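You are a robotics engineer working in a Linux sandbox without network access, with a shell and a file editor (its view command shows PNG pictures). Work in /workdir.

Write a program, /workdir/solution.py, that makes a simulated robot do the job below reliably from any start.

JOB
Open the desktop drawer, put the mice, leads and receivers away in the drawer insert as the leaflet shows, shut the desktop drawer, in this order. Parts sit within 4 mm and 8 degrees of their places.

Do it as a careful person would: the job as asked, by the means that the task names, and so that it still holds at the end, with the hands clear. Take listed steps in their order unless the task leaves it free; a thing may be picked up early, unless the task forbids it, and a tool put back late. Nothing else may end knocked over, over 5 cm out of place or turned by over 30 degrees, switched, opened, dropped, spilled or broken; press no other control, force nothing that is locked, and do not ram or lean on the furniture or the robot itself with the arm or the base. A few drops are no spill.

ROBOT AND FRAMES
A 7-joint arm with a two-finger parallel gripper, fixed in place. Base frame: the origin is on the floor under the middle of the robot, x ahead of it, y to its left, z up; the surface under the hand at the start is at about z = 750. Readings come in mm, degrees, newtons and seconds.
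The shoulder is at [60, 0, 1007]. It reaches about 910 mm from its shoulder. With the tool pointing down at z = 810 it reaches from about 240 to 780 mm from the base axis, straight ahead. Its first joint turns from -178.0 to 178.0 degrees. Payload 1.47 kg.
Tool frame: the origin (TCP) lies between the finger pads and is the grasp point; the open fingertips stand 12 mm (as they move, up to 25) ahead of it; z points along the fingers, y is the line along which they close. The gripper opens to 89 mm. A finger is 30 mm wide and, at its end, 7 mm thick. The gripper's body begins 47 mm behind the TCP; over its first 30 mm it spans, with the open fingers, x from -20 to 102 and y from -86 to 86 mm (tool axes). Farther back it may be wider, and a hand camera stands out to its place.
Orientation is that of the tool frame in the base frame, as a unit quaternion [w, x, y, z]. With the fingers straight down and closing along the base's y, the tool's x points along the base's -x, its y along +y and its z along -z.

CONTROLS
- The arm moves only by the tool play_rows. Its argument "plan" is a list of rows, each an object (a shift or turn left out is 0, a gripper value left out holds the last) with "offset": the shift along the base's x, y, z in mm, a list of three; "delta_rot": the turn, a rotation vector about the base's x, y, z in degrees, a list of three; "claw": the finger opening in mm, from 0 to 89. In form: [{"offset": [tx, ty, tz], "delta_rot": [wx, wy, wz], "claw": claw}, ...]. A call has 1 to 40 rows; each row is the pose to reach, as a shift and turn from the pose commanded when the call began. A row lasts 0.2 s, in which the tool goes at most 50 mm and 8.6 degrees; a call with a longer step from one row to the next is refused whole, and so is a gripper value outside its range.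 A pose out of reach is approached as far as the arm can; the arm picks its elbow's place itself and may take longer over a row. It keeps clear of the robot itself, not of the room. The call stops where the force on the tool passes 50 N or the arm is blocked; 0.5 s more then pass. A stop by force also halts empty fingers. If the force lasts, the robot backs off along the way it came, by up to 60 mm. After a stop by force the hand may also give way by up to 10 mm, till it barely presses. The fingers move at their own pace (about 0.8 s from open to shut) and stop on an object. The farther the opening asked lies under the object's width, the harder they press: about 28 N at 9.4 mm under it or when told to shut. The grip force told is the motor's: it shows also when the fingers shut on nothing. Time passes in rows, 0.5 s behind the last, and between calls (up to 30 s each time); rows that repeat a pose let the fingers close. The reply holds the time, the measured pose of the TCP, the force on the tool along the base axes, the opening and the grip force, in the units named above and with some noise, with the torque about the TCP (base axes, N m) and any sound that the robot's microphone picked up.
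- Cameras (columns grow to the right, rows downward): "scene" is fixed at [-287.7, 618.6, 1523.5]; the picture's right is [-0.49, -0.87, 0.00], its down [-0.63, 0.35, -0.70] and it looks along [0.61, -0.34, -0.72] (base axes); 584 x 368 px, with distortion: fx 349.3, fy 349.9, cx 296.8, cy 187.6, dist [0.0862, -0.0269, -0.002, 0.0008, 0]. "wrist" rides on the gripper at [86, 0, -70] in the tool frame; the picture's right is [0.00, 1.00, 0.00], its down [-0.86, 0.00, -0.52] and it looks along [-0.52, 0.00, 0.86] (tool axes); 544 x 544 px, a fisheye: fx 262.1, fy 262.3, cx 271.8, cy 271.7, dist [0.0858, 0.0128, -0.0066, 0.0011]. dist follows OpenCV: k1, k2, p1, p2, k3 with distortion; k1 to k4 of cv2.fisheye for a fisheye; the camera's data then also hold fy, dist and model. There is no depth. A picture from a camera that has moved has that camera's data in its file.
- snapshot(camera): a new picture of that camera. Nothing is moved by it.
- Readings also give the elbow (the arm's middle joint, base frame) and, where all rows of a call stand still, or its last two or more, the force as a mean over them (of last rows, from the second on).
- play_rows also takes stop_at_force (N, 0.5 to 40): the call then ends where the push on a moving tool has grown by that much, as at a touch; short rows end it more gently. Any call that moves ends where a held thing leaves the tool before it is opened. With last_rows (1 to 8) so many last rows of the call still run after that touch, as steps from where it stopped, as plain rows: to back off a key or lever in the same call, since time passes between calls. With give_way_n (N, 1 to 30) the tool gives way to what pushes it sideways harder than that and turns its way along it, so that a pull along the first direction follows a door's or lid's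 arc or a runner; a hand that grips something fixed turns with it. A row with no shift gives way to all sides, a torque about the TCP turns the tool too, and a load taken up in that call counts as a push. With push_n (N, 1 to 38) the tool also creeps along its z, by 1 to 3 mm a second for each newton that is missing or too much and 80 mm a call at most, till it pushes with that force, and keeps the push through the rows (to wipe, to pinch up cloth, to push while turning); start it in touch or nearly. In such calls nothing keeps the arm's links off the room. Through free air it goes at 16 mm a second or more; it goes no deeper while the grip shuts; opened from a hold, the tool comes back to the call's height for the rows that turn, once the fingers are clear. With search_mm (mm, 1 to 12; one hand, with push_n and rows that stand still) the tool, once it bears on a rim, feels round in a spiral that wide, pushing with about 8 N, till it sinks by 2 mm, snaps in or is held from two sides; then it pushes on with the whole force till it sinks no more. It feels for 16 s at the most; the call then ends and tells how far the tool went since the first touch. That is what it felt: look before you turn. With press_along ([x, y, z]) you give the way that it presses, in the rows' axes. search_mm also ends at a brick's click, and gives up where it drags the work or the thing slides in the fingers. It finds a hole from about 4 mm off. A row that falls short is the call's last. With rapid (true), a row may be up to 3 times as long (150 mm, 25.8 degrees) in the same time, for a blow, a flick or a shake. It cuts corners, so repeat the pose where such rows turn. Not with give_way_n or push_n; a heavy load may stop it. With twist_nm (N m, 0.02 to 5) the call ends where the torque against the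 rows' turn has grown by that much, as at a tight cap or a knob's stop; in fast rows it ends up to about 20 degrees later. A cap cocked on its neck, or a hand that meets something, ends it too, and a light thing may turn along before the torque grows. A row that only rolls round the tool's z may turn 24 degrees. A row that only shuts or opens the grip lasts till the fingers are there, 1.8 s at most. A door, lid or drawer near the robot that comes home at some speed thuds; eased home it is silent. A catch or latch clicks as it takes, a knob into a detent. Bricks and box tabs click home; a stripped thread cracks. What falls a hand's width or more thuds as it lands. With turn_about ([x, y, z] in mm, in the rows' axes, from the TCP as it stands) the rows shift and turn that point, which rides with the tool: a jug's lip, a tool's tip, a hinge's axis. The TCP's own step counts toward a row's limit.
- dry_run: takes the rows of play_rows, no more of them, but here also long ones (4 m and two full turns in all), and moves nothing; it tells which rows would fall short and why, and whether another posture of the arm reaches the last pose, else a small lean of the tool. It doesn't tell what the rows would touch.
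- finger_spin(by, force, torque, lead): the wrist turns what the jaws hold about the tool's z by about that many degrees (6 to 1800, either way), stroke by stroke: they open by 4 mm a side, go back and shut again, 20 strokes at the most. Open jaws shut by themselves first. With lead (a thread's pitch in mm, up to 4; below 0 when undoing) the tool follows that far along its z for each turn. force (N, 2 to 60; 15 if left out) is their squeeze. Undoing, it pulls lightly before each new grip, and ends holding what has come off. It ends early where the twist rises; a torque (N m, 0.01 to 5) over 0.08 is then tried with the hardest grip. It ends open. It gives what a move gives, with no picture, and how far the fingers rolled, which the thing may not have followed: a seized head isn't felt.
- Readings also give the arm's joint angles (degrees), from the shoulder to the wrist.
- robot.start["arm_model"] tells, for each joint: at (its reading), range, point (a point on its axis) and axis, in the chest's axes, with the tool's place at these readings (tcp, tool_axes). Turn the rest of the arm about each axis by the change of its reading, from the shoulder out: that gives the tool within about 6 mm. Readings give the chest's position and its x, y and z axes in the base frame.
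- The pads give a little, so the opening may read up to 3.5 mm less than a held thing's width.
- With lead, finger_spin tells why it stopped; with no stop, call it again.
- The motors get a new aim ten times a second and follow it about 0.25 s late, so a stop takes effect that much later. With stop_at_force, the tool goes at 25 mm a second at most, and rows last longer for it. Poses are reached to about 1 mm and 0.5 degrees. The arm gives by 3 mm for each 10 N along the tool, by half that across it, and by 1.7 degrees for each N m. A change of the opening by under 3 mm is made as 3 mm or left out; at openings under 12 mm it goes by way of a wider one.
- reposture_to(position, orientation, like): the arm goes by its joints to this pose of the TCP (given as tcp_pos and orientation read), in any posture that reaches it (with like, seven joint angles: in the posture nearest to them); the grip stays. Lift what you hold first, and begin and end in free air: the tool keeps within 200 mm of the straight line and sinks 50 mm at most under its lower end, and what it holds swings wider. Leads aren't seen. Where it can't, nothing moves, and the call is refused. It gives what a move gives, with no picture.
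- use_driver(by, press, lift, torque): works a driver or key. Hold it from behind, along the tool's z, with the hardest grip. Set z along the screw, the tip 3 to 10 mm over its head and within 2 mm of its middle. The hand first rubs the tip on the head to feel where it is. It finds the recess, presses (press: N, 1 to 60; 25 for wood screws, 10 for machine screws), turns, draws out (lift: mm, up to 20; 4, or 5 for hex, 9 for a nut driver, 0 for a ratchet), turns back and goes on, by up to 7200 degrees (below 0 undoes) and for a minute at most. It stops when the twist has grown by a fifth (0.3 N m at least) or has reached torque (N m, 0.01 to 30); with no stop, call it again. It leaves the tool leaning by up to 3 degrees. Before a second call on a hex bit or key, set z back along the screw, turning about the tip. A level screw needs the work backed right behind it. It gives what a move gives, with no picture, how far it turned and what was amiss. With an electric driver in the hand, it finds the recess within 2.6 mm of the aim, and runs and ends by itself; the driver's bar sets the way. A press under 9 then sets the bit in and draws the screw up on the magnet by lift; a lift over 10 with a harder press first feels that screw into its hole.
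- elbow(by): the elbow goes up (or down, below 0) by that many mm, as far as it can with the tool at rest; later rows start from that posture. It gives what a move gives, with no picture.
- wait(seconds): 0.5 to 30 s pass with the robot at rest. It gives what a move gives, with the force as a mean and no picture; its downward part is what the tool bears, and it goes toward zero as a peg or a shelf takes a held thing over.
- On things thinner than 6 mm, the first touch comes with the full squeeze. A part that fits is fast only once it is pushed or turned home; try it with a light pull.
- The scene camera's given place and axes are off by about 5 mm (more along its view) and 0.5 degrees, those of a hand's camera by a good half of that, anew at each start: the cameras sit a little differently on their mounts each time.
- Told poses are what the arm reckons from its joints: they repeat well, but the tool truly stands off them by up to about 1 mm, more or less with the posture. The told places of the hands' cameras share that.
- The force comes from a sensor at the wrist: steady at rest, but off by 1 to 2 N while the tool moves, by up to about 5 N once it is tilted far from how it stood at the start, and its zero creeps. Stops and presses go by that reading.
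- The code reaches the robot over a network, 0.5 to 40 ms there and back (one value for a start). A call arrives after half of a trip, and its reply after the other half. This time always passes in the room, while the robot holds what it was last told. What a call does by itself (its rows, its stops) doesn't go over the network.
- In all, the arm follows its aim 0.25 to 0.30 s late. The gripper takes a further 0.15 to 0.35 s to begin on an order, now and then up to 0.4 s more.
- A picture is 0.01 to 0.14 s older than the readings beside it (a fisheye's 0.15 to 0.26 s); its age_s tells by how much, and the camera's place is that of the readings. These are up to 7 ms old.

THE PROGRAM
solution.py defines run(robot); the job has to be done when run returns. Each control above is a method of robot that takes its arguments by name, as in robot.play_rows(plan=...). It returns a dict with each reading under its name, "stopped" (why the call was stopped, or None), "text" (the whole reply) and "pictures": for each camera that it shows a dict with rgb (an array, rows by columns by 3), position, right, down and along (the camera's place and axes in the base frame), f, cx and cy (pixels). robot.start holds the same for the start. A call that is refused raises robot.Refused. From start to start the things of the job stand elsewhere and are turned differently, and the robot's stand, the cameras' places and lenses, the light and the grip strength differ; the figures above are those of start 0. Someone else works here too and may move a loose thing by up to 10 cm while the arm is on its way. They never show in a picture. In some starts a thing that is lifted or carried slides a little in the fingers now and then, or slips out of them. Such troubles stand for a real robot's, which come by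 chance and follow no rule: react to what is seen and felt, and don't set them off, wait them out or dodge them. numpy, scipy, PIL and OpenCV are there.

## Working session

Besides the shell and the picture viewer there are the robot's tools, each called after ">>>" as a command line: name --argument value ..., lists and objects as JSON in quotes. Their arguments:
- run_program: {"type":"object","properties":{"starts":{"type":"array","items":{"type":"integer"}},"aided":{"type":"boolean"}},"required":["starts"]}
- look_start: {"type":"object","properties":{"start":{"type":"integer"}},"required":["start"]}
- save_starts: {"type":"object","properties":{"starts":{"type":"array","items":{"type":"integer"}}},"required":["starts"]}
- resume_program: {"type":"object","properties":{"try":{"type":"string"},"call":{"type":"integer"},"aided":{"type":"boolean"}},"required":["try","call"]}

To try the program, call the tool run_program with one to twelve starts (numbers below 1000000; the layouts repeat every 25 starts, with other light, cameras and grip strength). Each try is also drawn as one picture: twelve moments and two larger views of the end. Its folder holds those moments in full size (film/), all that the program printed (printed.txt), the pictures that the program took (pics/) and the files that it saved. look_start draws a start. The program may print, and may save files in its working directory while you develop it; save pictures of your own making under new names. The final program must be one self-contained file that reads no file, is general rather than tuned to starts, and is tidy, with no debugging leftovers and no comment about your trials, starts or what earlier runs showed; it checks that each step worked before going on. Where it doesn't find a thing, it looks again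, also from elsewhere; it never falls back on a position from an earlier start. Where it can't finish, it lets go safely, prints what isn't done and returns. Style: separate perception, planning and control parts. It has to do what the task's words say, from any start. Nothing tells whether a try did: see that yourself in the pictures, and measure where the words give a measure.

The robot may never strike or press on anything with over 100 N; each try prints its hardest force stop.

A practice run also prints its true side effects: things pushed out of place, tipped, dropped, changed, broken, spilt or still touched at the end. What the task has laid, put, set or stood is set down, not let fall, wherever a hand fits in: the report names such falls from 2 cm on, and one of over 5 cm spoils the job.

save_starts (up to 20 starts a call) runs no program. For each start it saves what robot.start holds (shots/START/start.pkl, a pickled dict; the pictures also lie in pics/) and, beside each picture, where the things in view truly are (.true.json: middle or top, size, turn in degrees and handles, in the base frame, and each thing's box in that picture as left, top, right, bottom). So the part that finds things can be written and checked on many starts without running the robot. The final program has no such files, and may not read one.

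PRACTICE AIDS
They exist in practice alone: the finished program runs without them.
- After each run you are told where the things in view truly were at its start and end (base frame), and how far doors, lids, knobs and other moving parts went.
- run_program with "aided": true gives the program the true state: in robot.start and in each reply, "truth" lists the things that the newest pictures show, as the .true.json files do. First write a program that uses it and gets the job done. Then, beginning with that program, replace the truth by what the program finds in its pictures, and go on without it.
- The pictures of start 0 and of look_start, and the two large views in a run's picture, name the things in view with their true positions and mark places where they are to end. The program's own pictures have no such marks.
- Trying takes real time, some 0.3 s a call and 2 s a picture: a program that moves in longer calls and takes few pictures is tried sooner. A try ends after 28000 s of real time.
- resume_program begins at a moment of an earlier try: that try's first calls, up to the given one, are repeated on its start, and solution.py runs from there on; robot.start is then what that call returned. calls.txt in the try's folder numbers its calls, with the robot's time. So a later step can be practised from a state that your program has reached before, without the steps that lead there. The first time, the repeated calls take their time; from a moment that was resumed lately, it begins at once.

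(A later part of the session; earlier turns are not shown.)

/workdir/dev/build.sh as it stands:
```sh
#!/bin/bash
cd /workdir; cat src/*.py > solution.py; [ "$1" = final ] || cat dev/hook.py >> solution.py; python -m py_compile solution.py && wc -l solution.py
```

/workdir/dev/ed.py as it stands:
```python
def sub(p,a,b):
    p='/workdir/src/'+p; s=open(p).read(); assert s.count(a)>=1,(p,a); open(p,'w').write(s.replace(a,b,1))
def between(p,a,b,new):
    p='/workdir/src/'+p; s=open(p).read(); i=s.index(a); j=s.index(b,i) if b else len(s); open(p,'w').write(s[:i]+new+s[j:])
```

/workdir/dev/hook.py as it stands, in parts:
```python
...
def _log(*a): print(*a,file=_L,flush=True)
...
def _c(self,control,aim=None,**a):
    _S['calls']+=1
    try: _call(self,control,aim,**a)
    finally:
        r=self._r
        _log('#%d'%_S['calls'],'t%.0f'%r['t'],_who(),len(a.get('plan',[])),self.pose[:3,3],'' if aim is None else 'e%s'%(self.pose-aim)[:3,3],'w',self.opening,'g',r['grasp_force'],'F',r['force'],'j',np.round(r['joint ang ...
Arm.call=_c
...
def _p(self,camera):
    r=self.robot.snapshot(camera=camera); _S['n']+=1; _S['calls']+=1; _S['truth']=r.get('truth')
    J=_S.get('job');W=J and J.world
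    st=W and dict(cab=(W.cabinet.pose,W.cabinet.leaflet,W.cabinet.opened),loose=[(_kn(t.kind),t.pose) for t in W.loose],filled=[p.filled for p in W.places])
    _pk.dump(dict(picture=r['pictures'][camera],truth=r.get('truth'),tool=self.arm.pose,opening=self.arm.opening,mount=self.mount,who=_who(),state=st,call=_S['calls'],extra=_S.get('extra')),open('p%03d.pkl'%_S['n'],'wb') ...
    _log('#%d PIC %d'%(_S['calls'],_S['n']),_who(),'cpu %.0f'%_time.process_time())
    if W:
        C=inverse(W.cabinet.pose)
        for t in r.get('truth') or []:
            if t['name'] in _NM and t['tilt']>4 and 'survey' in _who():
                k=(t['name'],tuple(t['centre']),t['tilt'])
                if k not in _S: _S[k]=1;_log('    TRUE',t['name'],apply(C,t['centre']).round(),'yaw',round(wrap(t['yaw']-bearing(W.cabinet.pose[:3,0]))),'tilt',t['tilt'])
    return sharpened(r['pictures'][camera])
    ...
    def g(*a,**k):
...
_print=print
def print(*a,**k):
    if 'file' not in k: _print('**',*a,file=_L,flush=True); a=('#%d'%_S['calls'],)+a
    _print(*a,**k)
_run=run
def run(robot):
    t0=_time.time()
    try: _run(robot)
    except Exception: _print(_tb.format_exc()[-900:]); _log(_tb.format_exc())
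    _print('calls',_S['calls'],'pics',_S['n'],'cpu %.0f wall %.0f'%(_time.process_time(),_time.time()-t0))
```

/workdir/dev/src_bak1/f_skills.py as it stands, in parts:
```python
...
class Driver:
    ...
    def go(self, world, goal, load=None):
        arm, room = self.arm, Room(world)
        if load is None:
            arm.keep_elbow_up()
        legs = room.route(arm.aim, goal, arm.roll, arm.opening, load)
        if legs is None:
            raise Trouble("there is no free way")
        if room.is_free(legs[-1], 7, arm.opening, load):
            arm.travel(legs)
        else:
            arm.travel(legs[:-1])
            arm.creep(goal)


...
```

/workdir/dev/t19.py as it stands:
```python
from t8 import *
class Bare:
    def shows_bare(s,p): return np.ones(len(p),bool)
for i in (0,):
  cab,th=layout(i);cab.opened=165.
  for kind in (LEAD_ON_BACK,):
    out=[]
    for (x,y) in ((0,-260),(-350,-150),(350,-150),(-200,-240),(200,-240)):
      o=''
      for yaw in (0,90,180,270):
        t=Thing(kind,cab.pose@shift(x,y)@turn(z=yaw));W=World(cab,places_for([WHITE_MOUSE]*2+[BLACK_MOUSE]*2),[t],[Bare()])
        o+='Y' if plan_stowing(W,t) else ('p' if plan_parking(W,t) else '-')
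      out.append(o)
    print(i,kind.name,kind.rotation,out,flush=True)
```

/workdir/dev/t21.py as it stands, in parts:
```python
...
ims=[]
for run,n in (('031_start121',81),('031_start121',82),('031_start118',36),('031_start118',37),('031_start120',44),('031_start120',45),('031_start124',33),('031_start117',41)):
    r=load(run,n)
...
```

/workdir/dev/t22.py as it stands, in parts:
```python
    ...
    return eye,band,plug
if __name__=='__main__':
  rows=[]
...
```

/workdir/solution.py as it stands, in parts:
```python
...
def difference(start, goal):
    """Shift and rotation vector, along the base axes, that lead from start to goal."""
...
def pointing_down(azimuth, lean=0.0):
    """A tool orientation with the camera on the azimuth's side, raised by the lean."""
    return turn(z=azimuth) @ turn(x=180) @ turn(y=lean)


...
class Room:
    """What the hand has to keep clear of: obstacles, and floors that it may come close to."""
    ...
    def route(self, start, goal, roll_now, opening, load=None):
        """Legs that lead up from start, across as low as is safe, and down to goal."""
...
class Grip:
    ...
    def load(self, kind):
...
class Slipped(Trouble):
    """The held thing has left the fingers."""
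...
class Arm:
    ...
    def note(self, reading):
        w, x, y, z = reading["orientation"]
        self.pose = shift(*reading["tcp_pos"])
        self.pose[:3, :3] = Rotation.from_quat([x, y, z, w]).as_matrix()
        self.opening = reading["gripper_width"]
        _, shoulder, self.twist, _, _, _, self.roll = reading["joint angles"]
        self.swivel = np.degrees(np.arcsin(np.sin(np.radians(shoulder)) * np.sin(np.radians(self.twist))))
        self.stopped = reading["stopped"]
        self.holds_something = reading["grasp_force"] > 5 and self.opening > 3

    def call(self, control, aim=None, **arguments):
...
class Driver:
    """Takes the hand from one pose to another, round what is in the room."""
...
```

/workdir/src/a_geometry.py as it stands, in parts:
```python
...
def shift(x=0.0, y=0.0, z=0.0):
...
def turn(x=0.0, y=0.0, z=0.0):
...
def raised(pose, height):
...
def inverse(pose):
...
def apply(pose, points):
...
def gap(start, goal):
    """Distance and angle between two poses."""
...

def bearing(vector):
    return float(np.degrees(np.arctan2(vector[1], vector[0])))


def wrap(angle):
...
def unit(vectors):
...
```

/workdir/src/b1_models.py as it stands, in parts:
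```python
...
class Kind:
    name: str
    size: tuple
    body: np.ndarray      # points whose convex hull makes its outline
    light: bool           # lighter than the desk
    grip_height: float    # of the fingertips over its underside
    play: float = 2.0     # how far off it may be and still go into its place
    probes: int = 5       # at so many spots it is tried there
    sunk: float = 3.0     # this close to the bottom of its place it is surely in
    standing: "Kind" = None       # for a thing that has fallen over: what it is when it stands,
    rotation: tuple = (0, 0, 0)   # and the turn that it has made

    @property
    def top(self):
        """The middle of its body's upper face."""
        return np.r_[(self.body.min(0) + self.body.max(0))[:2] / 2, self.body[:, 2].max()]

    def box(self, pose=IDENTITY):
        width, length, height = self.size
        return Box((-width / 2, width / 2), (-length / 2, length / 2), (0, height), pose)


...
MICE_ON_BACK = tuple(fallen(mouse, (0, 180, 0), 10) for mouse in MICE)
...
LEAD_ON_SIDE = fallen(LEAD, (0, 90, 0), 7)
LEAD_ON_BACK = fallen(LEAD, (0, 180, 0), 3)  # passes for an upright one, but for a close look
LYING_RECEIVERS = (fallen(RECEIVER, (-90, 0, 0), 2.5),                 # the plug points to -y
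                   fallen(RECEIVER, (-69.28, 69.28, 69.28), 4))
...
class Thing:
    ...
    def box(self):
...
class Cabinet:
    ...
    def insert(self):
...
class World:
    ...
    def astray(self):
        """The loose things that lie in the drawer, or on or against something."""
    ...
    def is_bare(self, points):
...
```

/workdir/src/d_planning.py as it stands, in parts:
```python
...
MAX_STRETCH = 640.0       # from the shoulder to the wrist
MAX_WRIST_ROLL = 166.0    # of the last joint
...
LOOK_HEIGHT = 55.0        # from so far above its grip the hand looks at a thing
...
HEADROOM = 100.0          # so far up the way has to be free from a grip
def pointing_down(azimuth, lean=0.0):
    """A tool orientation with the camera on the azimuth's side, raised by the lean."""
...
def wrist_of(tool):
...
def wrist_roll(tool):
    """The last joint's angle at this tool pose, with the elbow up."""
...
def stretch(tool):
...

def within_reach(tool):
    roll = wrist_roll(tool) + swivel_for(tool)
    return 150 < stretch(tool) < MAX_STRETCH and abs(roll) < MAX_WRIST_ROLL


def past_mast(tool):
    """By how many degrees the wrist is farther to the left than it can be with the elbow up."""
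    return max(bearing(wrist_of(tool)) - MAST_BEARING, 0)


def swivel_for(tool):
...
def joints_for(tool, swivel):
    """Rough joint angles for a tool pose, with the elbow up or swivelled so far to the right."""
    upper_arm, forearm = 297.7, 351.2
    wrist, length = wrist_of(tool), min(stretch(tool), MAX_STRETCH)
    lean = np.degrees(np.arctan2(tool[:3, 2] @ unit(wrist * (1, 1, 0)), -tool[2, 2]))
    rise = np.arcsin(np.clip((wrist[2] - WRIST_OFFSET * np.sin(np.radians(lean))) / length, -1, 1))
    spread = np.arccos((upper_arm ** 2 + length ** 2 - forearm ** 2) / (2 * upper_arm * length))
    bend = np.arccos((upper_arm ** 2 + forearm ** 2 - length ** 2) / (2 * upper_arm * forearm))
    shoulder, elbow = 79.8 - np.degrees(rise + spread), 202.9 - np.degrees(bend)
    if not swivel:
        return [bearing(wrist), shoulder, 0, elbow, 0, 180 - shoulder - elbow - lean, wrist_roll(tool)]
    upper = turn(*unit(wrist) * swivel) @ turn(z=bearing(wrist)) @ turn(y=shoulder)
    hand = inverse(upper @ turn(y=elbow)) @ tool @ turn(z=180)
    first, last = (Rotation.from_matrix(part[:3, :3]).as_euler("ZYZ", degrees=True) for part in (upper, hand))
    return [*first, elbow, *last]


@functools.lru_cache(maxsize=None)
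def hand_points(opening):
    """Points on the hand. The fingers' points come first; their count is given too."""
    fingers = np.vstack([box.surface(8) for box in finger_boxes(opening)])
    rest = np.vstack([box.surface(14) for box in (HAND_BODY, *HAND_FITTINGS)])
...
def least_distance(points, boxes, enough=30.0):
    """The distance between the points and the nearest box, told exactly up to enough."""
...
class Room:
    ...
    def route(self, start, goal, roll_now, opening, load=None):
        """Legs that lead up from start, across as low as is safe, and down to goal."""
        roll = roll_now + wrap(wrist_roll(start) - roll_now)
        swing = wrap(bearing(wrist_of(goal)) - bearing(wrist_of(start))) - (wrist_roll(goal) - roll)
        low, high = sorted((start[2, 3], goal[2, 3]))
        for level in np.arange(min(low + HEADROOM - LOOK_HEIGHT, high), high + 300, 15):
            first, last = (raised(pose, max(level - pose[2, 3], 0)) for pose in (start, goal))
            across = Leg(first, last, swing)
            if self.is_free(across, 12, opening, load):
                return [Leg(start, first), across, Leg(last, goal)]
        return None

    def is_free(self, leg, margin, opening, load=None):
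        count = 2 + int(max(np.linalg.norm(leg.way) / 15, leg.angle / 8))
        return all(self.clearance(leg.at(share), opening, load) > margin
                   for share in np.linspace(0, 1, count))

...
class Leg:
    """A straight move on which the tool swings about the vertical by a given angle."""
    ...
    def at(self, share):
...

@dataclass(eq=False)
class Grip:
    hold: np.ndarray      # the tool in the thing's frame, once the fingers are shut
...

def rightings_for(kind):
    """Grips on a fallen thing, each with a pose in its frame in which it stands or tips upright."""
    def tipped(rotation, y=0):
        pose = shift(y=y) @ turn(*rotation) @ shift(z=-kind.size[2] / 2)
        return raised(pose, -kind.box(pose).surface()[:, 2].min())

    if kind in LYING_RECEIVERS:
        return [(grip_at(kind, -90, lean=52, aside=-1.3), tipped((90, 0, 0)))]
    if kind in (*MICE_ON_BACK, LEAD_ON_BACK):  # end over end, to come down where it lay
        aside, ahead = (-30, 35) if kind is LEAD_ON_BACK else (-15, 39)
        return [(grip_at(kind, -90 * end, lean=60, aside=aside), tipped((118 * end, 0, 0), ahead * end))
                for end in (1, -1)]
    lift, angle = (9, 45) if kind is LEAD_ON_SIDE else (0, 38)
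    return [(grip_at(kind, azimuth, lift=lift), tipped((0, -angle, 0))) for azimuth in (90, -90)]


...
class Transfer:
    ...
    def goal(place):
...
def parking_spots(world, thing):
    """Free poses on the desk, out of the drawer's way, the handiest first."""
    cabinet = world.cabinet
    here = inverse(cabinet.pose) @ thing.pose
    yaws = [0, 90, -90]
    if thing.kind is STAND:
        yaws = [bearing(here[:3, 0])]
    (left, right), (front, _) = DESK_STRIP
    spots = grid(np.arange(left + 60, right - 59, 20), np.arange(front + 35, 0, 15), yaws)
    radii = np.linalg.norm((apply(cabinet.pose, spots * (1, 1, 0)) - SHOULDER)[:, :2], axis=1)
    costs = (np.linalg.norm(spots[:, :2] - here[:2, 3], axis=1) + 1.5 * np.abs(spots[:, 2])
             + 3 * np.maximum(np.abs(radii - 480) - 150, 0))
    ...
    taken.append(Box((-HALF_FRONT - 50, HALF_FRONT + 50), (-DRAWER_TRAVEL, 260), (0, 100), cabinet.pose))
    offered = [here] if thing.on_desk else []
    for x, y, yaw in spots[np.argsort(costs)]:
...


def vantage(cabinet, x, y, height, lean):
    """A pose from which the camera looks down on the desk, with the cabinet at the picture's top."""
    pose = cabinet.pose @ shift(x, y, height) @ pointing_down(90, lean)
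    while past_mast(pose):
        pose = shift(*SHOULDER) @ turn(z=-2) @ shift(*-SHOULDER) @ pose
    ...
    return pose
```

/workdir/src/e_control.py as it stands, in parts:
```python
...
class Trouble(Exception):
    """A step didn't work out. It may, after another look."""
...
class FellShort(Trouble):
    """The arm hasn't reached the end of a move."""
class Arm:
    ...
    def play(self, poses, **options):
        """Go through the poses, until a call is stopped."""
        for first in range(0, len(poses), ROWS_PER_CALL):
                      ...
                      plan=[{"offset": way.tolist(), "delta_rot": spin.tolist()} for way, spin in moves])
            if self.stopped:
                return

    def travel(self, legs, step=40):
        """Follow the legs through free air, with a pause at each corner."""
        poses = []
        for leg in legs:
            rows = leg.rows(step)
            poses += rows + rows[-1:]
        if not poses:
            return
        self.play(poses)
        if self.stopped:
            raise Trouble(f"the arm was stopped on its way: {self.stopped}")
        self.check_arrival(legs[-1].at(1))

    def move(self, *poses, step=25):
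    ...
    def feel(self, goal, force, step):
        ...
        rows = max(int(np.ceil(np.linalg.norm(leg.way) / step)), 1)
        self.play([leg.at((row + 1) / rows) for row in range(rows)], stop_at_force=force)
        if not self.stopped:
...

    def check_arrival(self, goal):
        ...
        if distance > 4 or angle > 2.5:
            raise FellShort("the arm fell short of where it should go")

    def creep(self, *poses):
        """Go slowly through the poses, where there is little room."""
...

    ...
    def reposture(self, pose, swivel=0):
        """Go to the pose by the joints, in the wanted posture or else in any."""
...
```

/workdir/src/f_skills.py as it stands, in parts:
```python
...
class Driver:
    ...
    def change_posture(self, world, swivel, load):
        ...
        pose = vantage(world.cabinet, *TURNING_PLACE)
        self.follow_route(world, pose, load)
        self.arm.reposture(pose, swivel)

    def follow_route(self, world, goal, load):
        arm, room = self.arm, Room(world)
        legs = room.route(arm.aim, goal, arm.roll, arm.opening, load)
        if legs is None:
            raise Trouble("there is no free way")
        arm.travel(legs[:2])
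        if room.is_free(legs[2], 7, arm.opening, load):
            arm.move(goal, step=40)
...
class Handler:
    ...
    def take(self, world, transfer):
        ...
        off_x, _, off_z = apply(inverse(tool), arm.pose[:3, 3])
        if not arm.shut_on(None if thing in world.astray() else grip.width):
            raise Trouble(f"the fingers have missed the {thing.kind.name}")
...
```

```bash
cd /workdir && python - <<'E'
import sys;sys.path.insert(0,'dev')
from ed import *
between('d_planning.py','def within_reach(tool):','def past_mast','''def leans_far(tool):
    return tool[2, 2] > -0.8


def unleaned(tool):
    """The pose itself or, if the hand leans far in it, that of the upright hand."""
    return shift(*tool[:3, 3]) @ pointing_down(bearing(tool[:3, 0])) if leans_far(tool) else tool


def within_reach(tool):
    if not 150 < stretch(tool) < MAX_STRETCH:
        return False
    if leans_far(tool):
        *_, elbow, twist, _, roll = joints_for(tool, swivel_for(tool))
        return elbow < 160 and abs(twist) < 95 and abs(roll) < MAX_WRIST_ROLL - 6
    return abs(wrist_roll(tool) + swivel_for(tool)) < MAX_WRIST_ROLL


''')
between('d_planning.py','    if not swivel:\n        return [bearing(wrist)','\n\n\n@functools','''    upper = turn(*unit(wrist) * swivel) @ turn(z=bearing(wrist)) @ turn(y=shoulder)
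    hand = inverse(upper @ turn(y=elbow)) @ tool @ turn(z=180)
    first = euler_angles(upper) if swivel else (bearing(wrist), shoulder, 0)
    if swivel or abs(hand[1, 2]) > 0.5:
        return [*first, elbow, *euler_angles(hand)]
    return [*first, elbow, 0, 180 - shoulder - elbow - lean, wrist_roll(tool)]''')
sub('a_geometry.py','''def bearing(vector):''','''def euler_angles(pose):
    return Rotation.from_matrix(pose[:3, :3]).as_euler("ZYZ", degrees=True)


def bearing(vector):''')
between('d_planning.py','        """Legs that lead up from start','    def is_free','''        """Legs that lead up from start, across as low as is safe, and down to goal."""
        before, after = unleaned(start), unleaned(goal)
        roll = roll_now + wrap(wrist_roll(before) - roll_now)
        swing = wrap(bearing(wrist_of(after)) - bearing(wrist_of(before))) - (wrist_roll(after) - roll)
        low, high = sorted((start[2, 3], goal[2, 3]))
        for level in np.arange(min(low + HEADROOM - LOOK_HEIGHT, high), high + 300, 15):
            first, second, third, last = (raised(pose, max(level - pose[2, 3], 0))
                                          for pose in (start, before, after, goal))
            across = [Leg(first, second), Leg(second, third, swing), Leg(third, last)]
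            if all(self.is_free(leg, 12, opening, load) for leg in across):
                return [Leg(start, first), *across, Leg(last, goal)]
        return None

''')
sub('d_planning.py','''    yaws = [0, 90, -90]
''','''    yaws = [0, 90, -90, 45, -45] if thing.kind.standing else [0, 90, -90]
''')
sub('f_skills.py','''        arm.travel(legs[:2])
        if room.is_free(legs[2], 7''','''        arm.travel(legs[:-1])
        if room.is_free(legs[-1], 7''')
sub('f_skills.py','''        self.follow_route(world, pose, load)
        self.arm.reposture(pose, swivel)
''','''        try:
            self.follow_route(world, pose, load)
        except FellShort:
            self.arm.move(raised(self.arm.aim, max(pose[2, 3] - 50 - self.arm.aim[2, 3], 0)))
        self.arm.reposture(pose, swivel)
''')
sub('f_skills.py','None if thing in world.astray() else grip.width','None if thing.kind.standing or thing in world.astray() else grip.width')
sub('e_control.py','''            if self.stopped:
                return

''','''            if self.stopped:
                return
            distance, angle = gap(self.pose, batch[-1])
            if distance > 4 or angle > 2.5:
                raise FellShort("the arm fell short of where it should go")

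''')
sub('e_control.py','''        if not poses:
            return
        self.play(poses)
        if self.stopped:
            raise Trouble(f"the arm was stopped on its way: {self.stopped}")
        self.check_arrival(legs[-1].at(1))
''','''        if self.play(poses):
            raise Trouble(f"the arm was stopped on its way: {self.stopped}")
''')
between('e_control.py','        self.play([leg.at((row','    def creep','''        return self.play([leg.at((row + 1) / rows) for row in range(rows)], stop_at_force=force)

''')
sub('e_control.py','''        """Go through the poses, until a call is stopped."""''','''        """Go through the poses. True if a call is stopped on the way."""''')
sub('e_control.py','''            if self.stopped:
                return
''','''            if self.stopped:
                return True
''')
sub('e_control.py','''                raise FellShort("the arm fell short of where it should go")
''','''                raise FellShort("the arm fell short of where it should go")
        return False
''')
E
sed -n 50,100p src/e_control.py; grep -h "40 \[" runs/031*/log.txt | sed -E 's/.*e(\[[^]]*\]).*/\1/' | head -20
sed -i 's/for i in (0,)/for i in (0,9,16)/; s/for kind in (LEAD_ON_BACK,)/for kind in (MICE_ON_BACK[0],MICE_ON_SIDE[0],LEAD_ON_SIDE,LEAD_ON_BACK,LYING_RECEIVERS[0])/; s/((0,-260),(-350,-150),(350,-150),(-200,-240),(200,-240))/((0,-260),(-350,-150),(200,-240))/' dev/t19.py; time python dev/t19.py
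```

```text
        way, spin = difference(self.pose if aim is None or self.stopped else aim, self.pose)
        on_course = np.linalg.norm(way) < 2.5 and np.linalg.norm(spin) < 1.5
        self.aim = nudged(self.pose, -0.8 * way, -0.8 * spin) if on_course else self.pose
        if self.stopped and "left the tool" in self.stopped:
            raise Slipped("the thing slipped out of the fingers")

    def play(self, poses, **options):
        """Go through the poses. True if a call is stopped on the way."""
        for first in range(0, len(poses), ROWS_PER_CALL):
            batch = poses[first:first + ROWS_PER_CALL]
            moves = [difference(self.aim, pose) for pose in batch]
            self.call("play_rows", batch[-1], **options,
                      plan=[{"offset": way.tolist(), "delta_rot": spin.tolist()} for way, spin in moves])
            if self.stopped:
                return True
            distance, angle = gap(self.pose, batch[-1])
            if distance > 4 or angle > 2.5:
                raise FellShort("the arm fell short of where it should go")
        return False

    def travel(self, legs, step=40):
        """Follow the legs through free air, with a pause at each corner."""
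        poses = []
        for leg in legs:
            rows = leg.rows(step)
            poses += rows + rows[-1:]
        if self.play(poses):
            raise Trouble(f"the arm was stopped on its way: {self.stopped}")

    def move(self, *poses, step=25):
        self.travel([Leg(start, goal) for start, goal in zip((self.aim, *poses), poses)], step)

    def feel(self, goal, force, step):
        """Go straight for the goal, step mm a row, till the hand meets something. True if it does."""
        leg = Leg(self.aim, goal)
        rows = max(int(np.ceil(np.linalg.norm(leg.way) / step)), 1)
        return self.play([leg.at((row + 1) / rows) for row in range(rows)], stop_at_force=force)

    def creep(self, *poses):
        """Go slowly through the poses, where there is little room."""
        for pose in poses:
            if self.feel(pose, 8, 5):
                raise Trouble("the hand has met something")

    def open_to(self, opening):
        if abs(opening - self.opening) > 2:
            self.call("play_rows", self.aim, plan=[{"claw": float(opening)}] * 3)

    def shut_on(self, width):
        """Shut the fingers. True if they have stopped on something about this wide, or of any width."""
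        self.call("play_rows", self.aim, plan=[{"claw": float(max((width or 0) - SQUEEZE, 0))}] * 3)
[ 0.1 -0.1  0.1]
0 white mouse (0, 180, 0) ['pppp', 'pppp', 'pppp']
0 white mouse (0, 90, 0) ['pppp', 'pYpp', 'YpYp']
0 lead (0, 90, 0) ['pppp', 'pppp', 'YpYp']
0 lead (0, 180, 0) ['----', 'pppp', 'pYpY']
0 receiver (-90, 0, 0) ['----', 'pppp', 'pppY']
9 white mouse (0, 180, 0) ['pppp', 'pppp', 'pppp']
9 white mouse (0, 90, 0) ['pppp', 'Yppp', 'YpYp']
9 lead (0, 90, 0) ['pppp', 'pppp', 'YpYp']
9 lead (0, 180, 0) ['----', '----', 'pYpY']
9 receiver (-90, 0, 0) ['----', '----', 'pppY']
Still running in the background as job /tmp/bash_jobs.1000/e1d10c33baf6 (pid 8262).
```

```bash
cd /workdir && kill -- -$(cat /tmp/bash_jobs.1000/e1d10c33baf6/pid); cat > dev/t24.py <<'E'
from lib import *
for kind in (MICE_ON_BACK[0],LEAD_ON_BACK,LYING_RECEIVERS[0],LEAD_ON_SIDE):
    print(kind.name,kind.rotation,'rows radius, cols yaw from radial (0 = long axis radial)')
    for r in (350,400,450,500,550,600,700):
        o=''
        for yaw in range(-180,180,10):
            P=shift(60+r,0,750)@turn(z=yaw-90)
            ok=[(all(within_reach(raised(P@g.approach,h)) for h in (0,100)),all(within_reach(raised(P@t@g.hold,h)) for h in (0,100))) for g,t in rightings_for(kind)]
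            o+='Y' if any(a and b for a,b in ok) else 'g' if any(a for a,b in ok) else '.'
        print(r,o)
E
python dev/t24.py
```

```text
white mouse (0, 180, 0) rows radius, cols yaw from radial (0 = long axis radial)
350 ....gg.......gg.......gg.......gg...
400 ....ggYYYYYYYgg.......ggYYYYYYYgg...
450 ....ggYYYYYYYgg.......ggYYYYYYYgg...
500 .....gYYYYYYYg.........gYYYYYYYg....
550 ggg...YYYYYYY...ggggg...YYYYYYY...gg
600 ggg...gYYYYYg...ggggg...gYYYYYg...gg
700 ggg..gggg.gggg..ggggg..gggg.gggg..gg
lead (0, 180, 0) rows radius, cols yaw from radial (0 = long axis radial)
350 ....ggg.....ggg.......ggg.....ggg...
400 ....ggYYYYYYYgg.......ggYYYYYYYgg...
450 ....ggYYYYYYYgg.......ggYYYYYYYgg...
500 ......YYYYYYY...........YYYYYYY.....
550 gg.....YYYYY.....ggg.....YYYYY.....g
600 ggg...ggYYYgg...ggggg...ggYYYgg...gg
700 ggg..gggg.gggg..ggggg..gggg.gggg..gg
receiver (-90, 0, 0) rows radius, cols yaw from radial (0 = long axis radial)
350 .........YYYggg.......gggYYY........
400 ........YYYYYYg.......gYYYYYY.......
450 .......YYYYYYYgY.....YgYYYYYYY......
500 .YY....YYYYYYYg.......gYYYYYYY....YY
550 ggg...YYYYYYY...........YYYYYYY...gg
600 ggg..ggYYYYY.............YYYYYgg..gg
700 ggg..gggg...................gggg..gg
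lead (0, 90, 0) rows radius, cols yaw from radial (0 = long axis radial)
350 YYYYYYYYYYYYYYYYYYYYYgggggggggggggYY
400 YYYYYYYYYYYYYYYYYYYYYYgggggggggggYYY
450 YYYYYYYYYYYYYYYYYYYYYYgggggggggggYYY
500 YYYYYYYYgggYYYYYYYYYYYYggYYYYYggYYYY
550 YYYYYgggggggggYYYYYYYYYgYYYYYYYgYYYY
600 YYYgggggggggggggYYYYYYYgYYYYYYYgYYYY
700 gggggggggggggggggggYYYYYYYYYYYYYYYYY
```

```bash
cd /workdir && python - <<'E'
import sys;sys.path.insert(0,'dev')
from ed import *
sub('d_planning.py','def rightings_for(kind):','@functools.lru_cache(maxsize=None)\ndef rightings_for(kind):')
sub('d_planning.py','''@dataclass(eq=False)
class Transfer:''','''def can_reach_to_right(kind, pose):
    return any(within_reach(pose @ grip.approach) and within_reach(pose @ tipped @ grip.hold)
               for grip, tipped in rightings_for(kind))


@dataclass(eq=False)
class Transfer:''')
between('d_planning.py','    offered = [here] if','\n\n\ndef vantage','''    offered = [(*here[:2, 3], bearing(here[:3, 0]))] if thing.on_desk else []
    for spot in spots[np.argsort(costs)]:
        if any(np.hypot(*spot[:2] - other[:2]) < 26 and abs(spot[2] - other[2]) < 20 for other in offered):
            continue
        local = shift(*spot[:2]) @ turn(z=spot[2])
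        pose = cabinet.pose @ local
        points = apply(pose, outline)
        if (apply(local, outline)[:, 1].min() > front + 12 and not past_mast(pose)
                and least_distance(points, taken) > 0 and world.is_bare(points[thing.box.distance(points) > 25])
                and (not thing.kind.standing or can_reach_to_right(thing.kind, pose))):
            offered.append(spot)
            yield pose''')
E
time timeout 500 python dev/t19.py
```

```text
0 white mouse (0, 180, 0) ['pppp', 'pppp', 'pppp']
0 white mouse (0, 90, 0) ['pppp', 'pYpp', 'YpYp']
0 lead (0, 90, 0) ['pppp', 'pppp', 'YpYp']
0 lead (0, 180, 0) ['pppp', 'pppp', 'pYpY']
0 receiver (-90, 0, 0) ['pppp', 'pppp', 'pppY']
9 white mouse (0, 180, 0) ['pppp', 'pppp', 'pppp']
9 white mouse (0, 90, 0) ['pppp', 'Yppp', 'YpYp']
9 lead (0, 90, 0) ['pppp', 'pppp', 'YpYp']
9 lead (0, 180, 0) ['pppp', 'pppp', 'pYpY']
9 receiver (-90, 0, 0) ['pppp', 'pppp', 'pppY']
16 white mouse (0, 180, 0) ['pppp', 'pppp', 'pppp']
16 white mouse (0, 90, 0) ['pppp', 'pYpp', 'YpYp']
16 lead (0, 90, 0) ['pppp', 'pppp', 'YpYp']
16 lead (0, 180, 0) ['pYpY', 'pppp', 'pYpY']
16 receiver (-90, 0, 0) ['pppp', 'pppp', 'pppY']
real	3m33.795s
user	3m33.844s
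sys	0m0.056s
```

```bash
cd /workdir && cat > dev/chaos.py <<'E'

_C={'left':NDROPS,'rng':None}
_fr=Driver.follow_route
def _chaos(self,world,goal,load):
    arm=self.arm
    if _C['rng'] is None: _C['rng']=np.random.default_rng(int(abs(arm.pose[:3,3].sum())*1000)+SEED)
    rng=_C['rng']
    if not(load and _C['left'] and world.cabinet.is_open and rng.random()<PDROP): return _fr(self,world,goal,load)
    _C['left']-=1
    legs=Room(world).route(arm.aim,goal,arm.roll,arm.opening,load)
    rows=sum((l.rows(40) for l in legs),[])
    k=min(int(len(rows)*rng.uniform(.35,1.05)),len(rows)-1,36);rows=rows[:k+1]+[rows[k]]*2
    plan=[{"offset":w.tolist(),"delta_rot":s.tolist()} for w,s in (difference(arm.aim,p) for p in rows)]
    for p in plan[max(k-1,0):]: p['claw']=float(min(arm.opening+20,89))
    arm.call('play_rows',rows[-1],plan=plan)
    _log('DROP at',apply(inverse(world.cabinet.pose),arm.pose[:3,3]).round())
    raise Slipped('drop')
Driver.follow_route=_chaos
E
cat > dev/mkchaos.sh <<'E'
#!/bin/bash
/workdir/dev/build.sh; sed "s/NDROPS/$1/; s/PDROP/$2/; s/SEED/${3:-0}/" /workdir/dev/chaos.py >> /workdir/solution.py
E
chmod +x dev/mkchaos.sh; python - <<'E'
s=open('/workdir/dev/hook.py').read()
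s=s.replace("""a=('#%d'%_S['calls'],)+a
    _print(*a,**k)""","""a=('#%d'%_S['calls'],)+a
    if 'slipped' not in a[-1] and 'drop.' not in a[-1]: _print(*a,**k)""")
open('/workdir/dev/hook.py','w').write(s)
E
dev/mkchaos.sh 5 0.45
```

```text
2355 solution.py
```

>>> run_program --starts '[100,101,103,105,108,111]' --aided true

```text
start 100: the program ran to its end; ended at 22 s after 15 calls; force stops 0; side effects: none; picture: runs/033_start100/film.png
truly, at the start (base frame, mm): desktop drawer middle [532.0, 490.0, 780.0], slid to 0.0 (shut 0.0, open 165.0); white travel mouse middle [81.0, 520.0, 766.0], turned 22.0 degrees; white travel mouse middle [355.0, 370.0, 766.0], turned -63.0 degrees; black travel mouse middle [445.0, 56.0, 766.0], turned 71.0 degrees; black travel mouse middle [740.0, -31.0, 766.0], turned -115.0 degrees; tied lead middle [285.0, 272.0, 758.0], turned 62.0 degrees; white receiver middle [109.0, 405.0, 775.0], turned -37.0 degrees; tied lead middle [505.0, 330.0, 758.0], turned -158.0 degrees; white receiver middle [144.0, 378.0, 775.0], turned -37.0 degrees; receiver stand middle [126.0, 392.0, 760.0], turned -37.0 degrees
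truly, at the end (base frame, mm): desktop drawer middle [532.0, 490.0, 780.0], slid to 0.0 (shut 0.0, open 165.0); white travel mouse middle [81.0, 520.0, 766.0], turned 22.0 degrees; white travel mouse middle [355.0, 370.0, 766.0], turned -63.0 degrees; black travel mouse middle [445.0, 56.0, 766.0], turned 71.0 degrees; black travel mouse middle [740.0, -31.0, 766.0], turned -115.0 degrees; tied lead middle [285.0, 272.0, 758.0], turned 62.0 degrees; white receiver middle [109.0, 405.0, 775.0], turned -37.0 degrees; tied lead middle [505.0, 330.0, 758.0], turned -158.0 degrees; white receiver middle [144.0, 378.0, 775.0], turned -37.0 degrees; leaflet middle [575.0, 533.0, 971.0], turned -45.0 degrees
truly, parts that move: desktop drawer slides from 0 (shut) to 165 (open) mm: 0 at the start, 0 to 0 on the way, 0 at the end
 _survey
    _sv(self,W,*a);C=inverse(W.cabinet.pose)
    ~~~^^^^^^^^^^^
  File "solution.py", line 1865, in survey
    take_stock(world, desk, insert, thorough=vantages is DESK_VANTAGES[-1])
    ~~~~~~~~~~^^^^^^^^^^^^^^^^^^^^^^^^^^^^^^^^^^^^^^^^^^^^^^^^^^^^^^^^^^^^^
  File "solution.py", line 1178, in take_stock
    world.learn(world.loose + receivers_in(stand, desk))
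                              ~~~~~~~~~~~~^^^^^^^^^^^^^
  File "solution.py", line 2312, in g
    except Exception as e: _log('   ',name,'?',e)
                           ~~~~^^^^^^^^^^^^^^^^^^
  File "solution.py", line 2264, in _log
    def _log(*a): print(*a,file=_L,flush=True)
                  ~~~~~^^^^^^^^^^^^^^^^^^^^^^^
  File "solution.py", line 2349, in print
    if 'slipped' not in a[-1] and 'drop.' not in a[-1]: _print(*a,**k)
       ^^^^^^^^^^^^^^^^^^^^^^
TypeError: argument of type 'TypeError' is not iterable

calls 15 pics 5 cpu 22 wall 71

start 101: the program ran to its end; ended at 22 s after 15 calls; force stops 0; side effects: none; picture: runs/033_start101/film.png
truly, at the start (base frame, mm): desktop drawer middle [603.0, 490.0, 780.0], slid to 0.0 (shut 0.0, open 165.0); white travel mouse middle [328.0, 538.0, 766.0], turned -1.0 degrees; white travel mouse middle [458.0, 441.0, 766.0], turned 6.0 degrees; black travel mouse middle [730.0, 123.0, 766.0], turned -175.0 degrees; black travel mouse middle [614.0, 285.0, 766.0], turned -89.0 degrees; tied lead middle [523.0, 368.0, 758.0], turned -46.0 degrees; white receiver middle [176.0, 385.0, 775.0], turned -42.0 degrees; tied lead middle [572.0, 18.0, 758.0], turned 132.0 degrees; white receiver middle [209.0, 356.0, 775.0], turned -42.0 degrees; leaflet middle [646.0, 533.0, 971.0], turned -45.0 degrees; receiver stand middle [193.0, 371.0, 760.0], turned -42.0 degrees
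truly, at the end (base frame, mm): desktop drawer middle [603.0, 490.0, 780.0], slid to 0.0 (shut 0.0, open 165.0); white travel mouse middle [328.0, 538.0, 766.0], turned -1.0 degrees; white travel mouse middle [458.0, 441.0, 766.0], turned 6.0 degrees; black travel mouse middle [730.0, 123.0, 766.0], turned -175.0 degrees; black travel mouse middle [614.0, 285.0, 766.0], turned -89.0 degrees; tied lead middle [523.0, 368.0, 758.0], turned -46.0 degrees; white receiver middle [176.0, 385.0, 775.0], turned -42.0 degrees; tied lead middle [572.0, 18.0, 758.0], turned 132.0 degrees; white receiver middle [209.0, 356.0, 775.0], turned -42.0 degrees; leaflet middle [646.0, 533.0, 971.0], turned -45.0 degrees
truly, parts that move: desktop drawer slides from 0 (shut) to 165 (open) mm: 0 at the start, 0 to 0 on the way, 0 at the end
 _survey
    _sv(self,W,*a);C=inverse(W.cabinet.pose)
    ~~~^^^^^^^^^^^
  File "solution.py", line 1865, in survey
    take_stock(world, desk, insert, thorough=vantages is DESK_VANTAGES[-1])
    ~~~~~~~~~~^^^^^^^^^^^^^^^^^^^^^^^^^^^^^^^^^^^^^^^^^^^^^^^^^^^^^^^^^^^^^
  File "solution.py", line 1178, in take_stock
    world.learn(world.loose + receivers_in(stand, desk))
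                              ~~~~~~~~~~~~^^^^^^^^^^^^^
  File "solution.py", line 2312, in g
    except Exception as e: _log('   ',name,'?',e)
                           ~~~~^^^^^^^^^^^^^^^^^^
  File "solution.py", line 2264, in _log
    def _log(*a): print(*a,file=_L,flush=True)
                  ~~~~~^^^^^^^^^^^^^^^^^^^^^^^
  File "solution.py", line 2349, in print
    if 'slipped' not in a[-1] and 'drop.' not in a[-1]: _print(*a,**k)
       ^^^^^^^^^^^^^^^^^^^^^^
TypeError: argument of type 'TypeError' is not iterable

calls 15 pics 5 cpu 22 wall 75

start 103: the program ran to its end; ended at 24 s after 15 calls; force stops 0; side effects: none; picture: runs/033_start103/film.png
truly, at the start (base frame, mm): desktop drawer middle [673.0, -30.0, 780.0], slid to 0.0 (shut 0.0, open 165.0); white travel mouse middle [533.0, 383.0, 766.0], turned -89.0 degrees; white travel mouse middle [424.0, -40.0, 766.0], turned -24.0 degrees; black travel mouse middle [581.0, -458.0, 766.0], turned -8.0 degrees; black travel mouse middle [424.0, -443.0, 766.0], turned 154.0 degrees; tied lead middle [489.0, -195.0, 758.0], turned -146.0 degrees; white receiver middle [348.0, 211.0, 775.0], turned -97.0 degrees; tied lead middle [531.0, 15.0, 758.0], turned 179.0 degrees; white receiver middle [343.0, 168.0, 775.0], turned -97.0 degrees; leaflet middle [734.0, -30.0, 971.0], turned -90.0 degrees; receiver stand middle [346.0, 190.0, 760.0], turned -97.0 degrees
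truly, at the end (base frame, mm): desktop drawer middle [673.0, -30.0, 780.0], slid to 0.0 (shut 0.0, open 165.0); white travel mouse middle [533.0, 383.0, 766.0], turned -89.0 degrees; white travel mouse middle [424.0, -40.0, 766.0], turned -24.0 degrees; black travel mouse middle [581.0, -458.0, 766.0], turned -8.0 degrees; black travel mouse middle [424.0, -443.0, 766.0], turned 154.0 degrees; tied lead middle [489.0, -195.0, 758.0], turned -146.0 degrees; white receiver middle [348.0, 211.0, 775.0], turned -97.0 degrees; tied lead middle [531.0, 15.0, 758.0], turned 179.0 degrees; white receiver middle [343.0, 168.0, 775.0], turned -97.0 degrees; leaflet middle [734.0, -30.0, 971.0], turned -90.0 degrees
truly, parts that move: desktop drawer slides from 0 (shut) to 165 (open) mm: 0 at the start, 0 to 0 on the way, 0 at the end
 _survey
    _sv(self,W,*a);C=inverse(W.cabinet.pose)
    ~~~^^^^^^^^^^^
  File "solution.py", line 1865, in survey
    take_stock(world, desk, insert, thorough=vantages is DESK_VANTAGES[-1])
    ~~~~~~~~~~^^^^^^^^^^^^^^^^^^^^^^^^^^^^^^^^^^^^^^^^^^^^^^^^^^^^^^^^^^^^^
  File "solution.py", line 1178, in take_stock
    world.learn(world.loose + receivers_in(stand, desk))
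                              ~~~~~~~~~~~~^^^^^^^^^^^^^
  File "solution.py", line 2312, in g
    except Exception as e: _log('   ',name,'?',e)
                           ~~~~^^^^^^^^^^^^^^^^^^
  File "solution.py", line 2264, in _log
    def _log(*a): print(*a,file=_L,flush=True)
                  ~~~~~^^^^^^^^^^^^^^^^^^^^^^^
  File "solution.py", line 2349, in print
    if 'slipped' not in a[-1] and 'drop.' not in a[-1]: _print(*a,**k)
       ^^^^^^^^^^^^^^^^^^^^^^
TypeError: argument of type 'TypeError' is not iterable

calls 15 pics 5 cpu 20 wall 70

start 105: the program ran to its end; ended at 22 s after 14 calls; force stops 0; side effects: none; picture: runs/033_start105/film.png
truly, at the start (base frame, mm): desktop drawer middle [673.0, -30.0, 780.0], slid to 0.0 (shut 0.0, open 165.0); white travel mouse middle [489.0, 123.0, 766.0], turned 10.0 degrees; white travel mouse middle [589.0, 426.0, 766.0], turned 124.0 degrees; black travel mouse middle [471.0, -337.0, 766.0], turned 34.0 degrees; black travel mouse middle [471.0, -171.0, 766.0], turned -70.0 degrees; tied lead middle [336.0, -19.0, 758.0], turned 159.0 degrees; white receiver middle [302.0, 195.0, 775.0], turned -96.0 degrees; tied lead middle [347.0, -439.0, 758.0], turned 164.0 degrees; white receiver middle [297.0, 151.0, 775.0], turned -96.0 degrees; receiver stand middle [300.0, 173.0, 760.0], turned -96.0 degrees; leaflet middle [734.0, -30.0, 971.0], turned -90.0 degrees
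truly, at the end (base frame, mm): desktop drawer middle [673.0, -30.0, 780.0], slid to 0.0 (shut 0.0, open 165.0); white travel mouse middle [489.0, 123.0, 766.0], turned 10.0 degrees; white travel mouse middle [589.0, 426.0, 766.0], turned 124.0 degrees; black travel mouse middle [471.0, -337.0, 766.0], turned 34.0 degrees; black travel mouse middle [471.0, -171.0, 766.0], turned -70.0 degrees; tied lead middle [336.0, -19.0, 758.0], turned 159.0 degrees; white receiver middle [302.0, 195.0, 775.0], turned -96.0 degrees; tied lead middle [347.0, -439.0, 758.0], turned 164.0 degrees; white receiver middle [297.0, 151.0, 775.0], turned -96.0 degrees; leaflet middle [734.0, -30.0, 971.0], turned -90.0 degrees
truly, parts that move: desktop drawer slides from 0 (shut) to 165 (open) mm: 0 at the start, 0 to 0 on the way, 0 at the end
 _survey
    _sv(self,W,*a);C=inverse(W.cabinet.pose)
    ~~~^^^^^^^^^^^
  File "solution.py", line 1865, in survey
    take_stock(world, desk, insert, thorough=vantages is DESK_VANTAGES[-1])
    ~~~~~~~~~~^^^^^^^^^^^^^^^^^^^^^^^^^^^^^^^^^^^^^^^^^^^^^^^^^^^^^^^^^^^^^
  File "solution.py", line 1178, in take_stock
    world.learn(world.loose + receivers_in(stand, desk))
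                              ~~~~~~~~~~~~^^^^^^^^^^^^^
  File "solution.py", line 2312, in g
    except Exception as e: _log('   ',name,'?',e)
                           ~~~~^^^^^^^^^^^^^^^^^^
  File "solution.py", line 2264, in _log
    def _log(*a): print(*a,file=_L,flush=True)
                  ~~~~~^^^^^^^^^^^^^^^^^^^^^^^
  File "solution.py", line 2349, in print
    if 'slipped' not in a[-1] and 'drop.' not in a[-1]: _print(*a,**k)
       ^^^^^^^^^^^^^^^^^^^^^^
TypeError: argument of type 'TypeError' is not iterable

calls 14 pics 5 cpu 22 wall 74

start 108: the program ran to its end; ended at 22 s after 14 calls; force stops 0; side effects: none; picture: runs/033_start108/film.png
truly, at the start (base frame, mm): desktop drawer middle [673.0, -130.0, 780.0], slid to 0.0 (shut 0.0, open 165.0); white travel mouse middle [530.0, -33.0, 766.0], turned 143.0 degrees; white travel mouse middle [403.0, 217.0, 766.0], turned -114.0 degrees; black travel mouse middle [376.0, -217.0, 766.0], turned -53.0 degrees; black travel mouse middle [606.0, -497.0, 766.0], turned 91.0 degrees; tied lead middle [400.0, -77.0, 758.0], turned -87.0 degrees; white receiver middle [381.0, 96.0, 775.0], turned -108.0 degrees; tied lead middle [415.0, -490.0, 758.0], turned -3.0 degrees; white receiver middle [368.0, 54.0, 775.0], turned -108.0 degrees; receiver stand middle [374.0, 75.0, 760.0], turned -108.0 degrees; leaflet middle [737.0, -100.0, 971.0], turned -89.0 degrees
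truly, at the end (base frame, mm): desktop drawer middle [673.0, -130.0, 780.0], slid to 0.0 (shut 0.0, open 165.0); white travel mouse middle [530.0, -33.0, 766.0], turned 143.0 degrees; white travel mouse middle [403.0, 217.0, 766.0], turned -114.0 degrees; black travel mouse middle [376.0, -217.0, 766.0], turned -53.0 degrees; black travel mouse middle [606.0, -497.0, 766.0], turned 91.0 degrees; tied lead middle [400.0, -77.0, 758.0], turned -87.0 degrees; white receiver middle [381.0, 96.0, 775.0], turned -108.0 degrees; tied lead middle [415.0, -490.0, 758.0], turned -3.0 degrees; white receiver middle [368.0, 54.0, 775.0], turned -108.0 degrees; leaflet middle [737.0, -100.0, 971.0], turned -89.0 degrees
truly, parts that move: desktop drawer slides from 0 (shut) to 165 (open) mm: 0 at the start, 0 to 0 on the way, 0 at the end
 _survey
    _sv(self,W,*a);C=inverse(W.cabinet.pose)
    ~~~^^^^^^^^^^^
  File "solution.py", line 1865, in survey
    take_stock(world, desk, insert, thorough=vantages is DESK_VANTAGES[-1])
    ~~~~~~~~~~^^^^^^^^^^^^^^^^^^^^^^^^^^^^^^^^^^^^^^^^^^^^^^^^^^^^^^^^^^^^^
  File "solution.py", line 1178, in take_stock
    world.learn(world.loose + receivers_in(stand, desk))
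                              ~~~~~~~~~~~~^^^^^^^^^^^^^
  File "solution.py", line 2312, in g
    except Exception as e: _log('   ',name,'?',e)
                           ~~~~^^^^^^^^^^^^^^^^^^
  File "solution.py", line 2264, in _log
    def _log(*a): print(*a,file=_L,flush=True)
                  ~~~~~^^^^^^^^^^^^^^^^^^^^^^^
  File "solution.py", line 2349, in print
    if 'slipped' not in a[-1] and 'drop.' not in a[-1]: _print(*a,**k)
       ^^^^^^^^^^^^^^^^^^^^^^
TypeError: argument of type 'TypeError' is not iterable

calls 14 pics 5 cpu 23 wall 58

start 111: the program ran to its end; ended at 21 s after 13 calls; force stops 0; side effects: none; picture: runs/033_start111/film.png
truly, at the start (base frame, mm): desktop drawer middle [497.0, 525.0, 780.0], slid to 0.0 (shut 0.0, open 165.0); white travel mouse middle [241.0, 459.0, 766.0], turned 135.0 degrees; white travel mouse middle [62.0, 626.0, 766.0], turned 53.0 degrees; black travel mouse middle [531.0, 216.0, 766.0], turned 135.0 degrees; black travel mouse middle [521.0, 47.0, 766.0], turned -43.0 degrees; tied lead middle [657.0, 98.0, 758.0], turned 34.0 degrees; white receiver middle [70.0, 472.0, 775.0], turned -41.0 degrees; tied lead middle [429.0, 284.0, 758.0], turned -46.0 degrees; white receiver middle [103.0, 443.0, 775.0], turned -41.0 degrees
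truly, at the end (base frame, mm): desktop drawer middle [497.0, 525.0, 780.0], slid to 0.0 (shut 0.0, open 165.0); white travel mouse middle [241.0, 459.0, 766.0], turned 135.0 degrees; white travel mouse middle [62.0, 626.0, 766.0], turned 53.0 degrees; black travel mouse middle [531.0, 216.0, 766.0], turned 135.0 degrees; black travel mouse middle [521.0, 47.0, 766.0], turned -43.0 degrees; tied lead middle [657.0, 98.0, 758.0], turned 34.0 degrees; white receiver middle [70.0, 472.0, 775.0], turned -41.0 degrees; tied lead middle [429.0, 284.0, 758.0], turned -46.0 degrees; white receiver middle [103.0, 443.0, 775.0], turned -41.0 degrees; receiver stand middle [87.0, 457.0, 760.0], turned -41.0 degrees; leaflet middle [544.0, 561.0, 971.0], turned -46.0 degrees
truly, parts that move: desktop drawer slides from 0 (shut) to 165 (open) mm: 0 at the start, 0 to 0 on the way, 0 at the end
 _survey
    _sv(self,W,*a);C=inverse(W.cabinet.pose)
    ~~~^^^^^^^^^^^
  File "solution.py", line 1865, in survey
    take_stock(world, desk, insert, thorough=vantages is DESK_VANTAGES[-1])
    ~~~~~~~~~~^^^^^^^^^^^^^^^^^^^^^^^^^^^^^^^^^^^^^^^^^^^^^^^^^^^^^^^^^^^^^
  File "solution.py", line 1178, in take_stock
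    world.learn(world.loose + receivers_in(stand, desk))
                              ~~~~~~~~~~~~^^^^^^^^^^^^^
  File "solution.py", line 2312, in g
    except Exception as e: _log('   ',name,'?',e)
                           ~~~~^^^^^^^^^^^^^^^^^^
  File "solution.py", line 2264, in _log
    def _log(*a): print(*a,file=_L,flush=True)
                  ~~~~~^^^^^^^^^^^^^^^^^^^^^^^
  File "solution.py", line 2349, in print
    if 'slipped' not in a[-1] and 'drop.' not in a[-1]: _print(*a,**k)
       ^^^^^^^^^^^^^^^^^^^^^^
TypeError: argument of type 'TypeError' is not iterable

calls 13 pics 5 cpu 19 wall 50
```

```bash
cd /workdir && python - <<'E'
s=open('/workdir/dev/hook.py').read()
s=s.replace("if 'slipped' not in a[-1] and 'drop.' not in a[-1]: _print(*a,**k)","if 'file' in k or not any(w in str(a[-1]) for w in ('slipped','drop.')): _print(*a,**k)").replace("_tb.format_exc()[-900:]","_tb.format_exc()[-250:]")
open('/workdir/dev/hook.py','w').write(s)
E
cat > dev/smoke.py <<'E'
# smoke.py [run] [pics]: runs solution.py on a kinematic stand-in that replays a run's pictures
import sys,os,glob,pickle,tempfile,numpy as np
from scipy.spatial.transform import Rotation as R
run=sys.argv[1] if len(sys.argv)>1 else '031_start124';N=int(sys.argv[2]) if len(sys.argv)>2 else 30
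recs=[pickle.load(open(f,'rb')) for f in sorted(glob.glob('/workdir/runs/%s/p[0-9]*.pkl'%run))[:N]]
os.chdir(tempfile.mkdtemp());G={'__name__':'solution'};exec(compile(open('/workdir/solution.py').read(),'solution.py','exec'),G)
class Robot:
    class Refused(Exception): pass
    def __init__(s):
        s.T=recs[0]['tool'].copy();s.w=89.;s.g=0;s.j=[0,0,0,0,0,0,0];s.start=s.r();c=s.T@recs[0]['mount']
        s.start['pictures']={'wrist':dict(position=c[:3,3],right=c[:3,0],down=c[:3,1],along=c[:3,2])}
    def r(s,st=None):
        x,y,z,w=R.from_matrix(s.T[:3,:3]).as_quat();s.j[6]=G['wrist_roll'](s.T)
        return {'t':0,'tcp_pos':s.T[:3,3].tolist(),'orientation':[w,x,y,z],'gripper_width':s.w,'grasp_force':s.g,'force':[0,0,0],'joint angles':list(s.j),'stopped':st,'text':''}
    def snapshot(s,camera):
        if not recs: print('SMOKE OK');os._exit(0)
        r=recs.pop(0);return {'pictures':{camera:r['picture']},'truth':r['truth']}
    def reposture_to(s,position,orientation,like=None):
        s.T[:3,3]=position;s.T[:3,:3]=R.from_quat([*orientation[1:],orientation[0]]).as_matrix();return s.r()
    def elbow(s,by): return s.r()
    def play_rows(s,plan,stop_at_force=None):
        p=plan[-1];st=None
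        if 'claw' in p:
            shut=sys._getframe(1).f_back.f_back.f_code.co_name=='shut_on' or sys._getframe(2).f_code.co_name=='shut_on'
            s.w,s.g=((p['claw']+12 if p['claw'] else 10),28) if shut else (p['claw'],0)
        o=np.array(p.get('offset',[0,0,0.]));L=np.linalg.norm(o)
        if stop_at_force and L/len(plan)<1.6 and L>8: o=o*(L-(10 if stop_at_force==9 else 15 if L>26 and L<28 else 3))/L;st='touch'
        s.T[:3,3]+=o;s.T[:3,:3]=R.from_rotvec(p.get('delta_rot',[0,0,0]),degrees=True).as_matrix()@s.T[:3,:3];return s.r(st)
G['run'](Robot())
E
dev/mkchaos.sh 5 0.45; time python -u dev/smoke.py 031_start124 24 2>&1 | tail -8 | cut -c1-200
```

```text
2355 solution.py
    and _is_type(type, cls, dataclasses, dataclasses.KW_ONLY,
        ~~~~~~~~^^^^^^^^^^^^^^^^^^^^^^^^^^^^^^^^^^^^^^^^^^^^^
                 _is_kw_only))):
                 ^^^^^^^^^^^^
    ns = sys.modules.get(cls.__module__).__dict__
         ^^^^^^^^^^^^^^^^^^^^^^^^^^^^^^^^^^^^^^^^
AttributeError: 'NoneType' object has no attribute '__dict__'. Did you mean: '__dir__'?
real	0m0.661s
user	0m0.750s
sys	0m0.080s
```

```bash
cd /workdir && sed -i 's/standing: "Kind" = None       #/standing: object = None       #/' src/b1_models.py && dev/mkchaos.sh 5 0.45; time python -u dev/smoke.py 031_start124 24 2>&1 | tail -8 | cut -c1-200
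```

```text
2355 solution.py
#112 Looking again, as the white mouse doesn't sit in its place.
SMOKE OK
real	0m46.688s
user	0m47.136s
sys	0m0.521s
```

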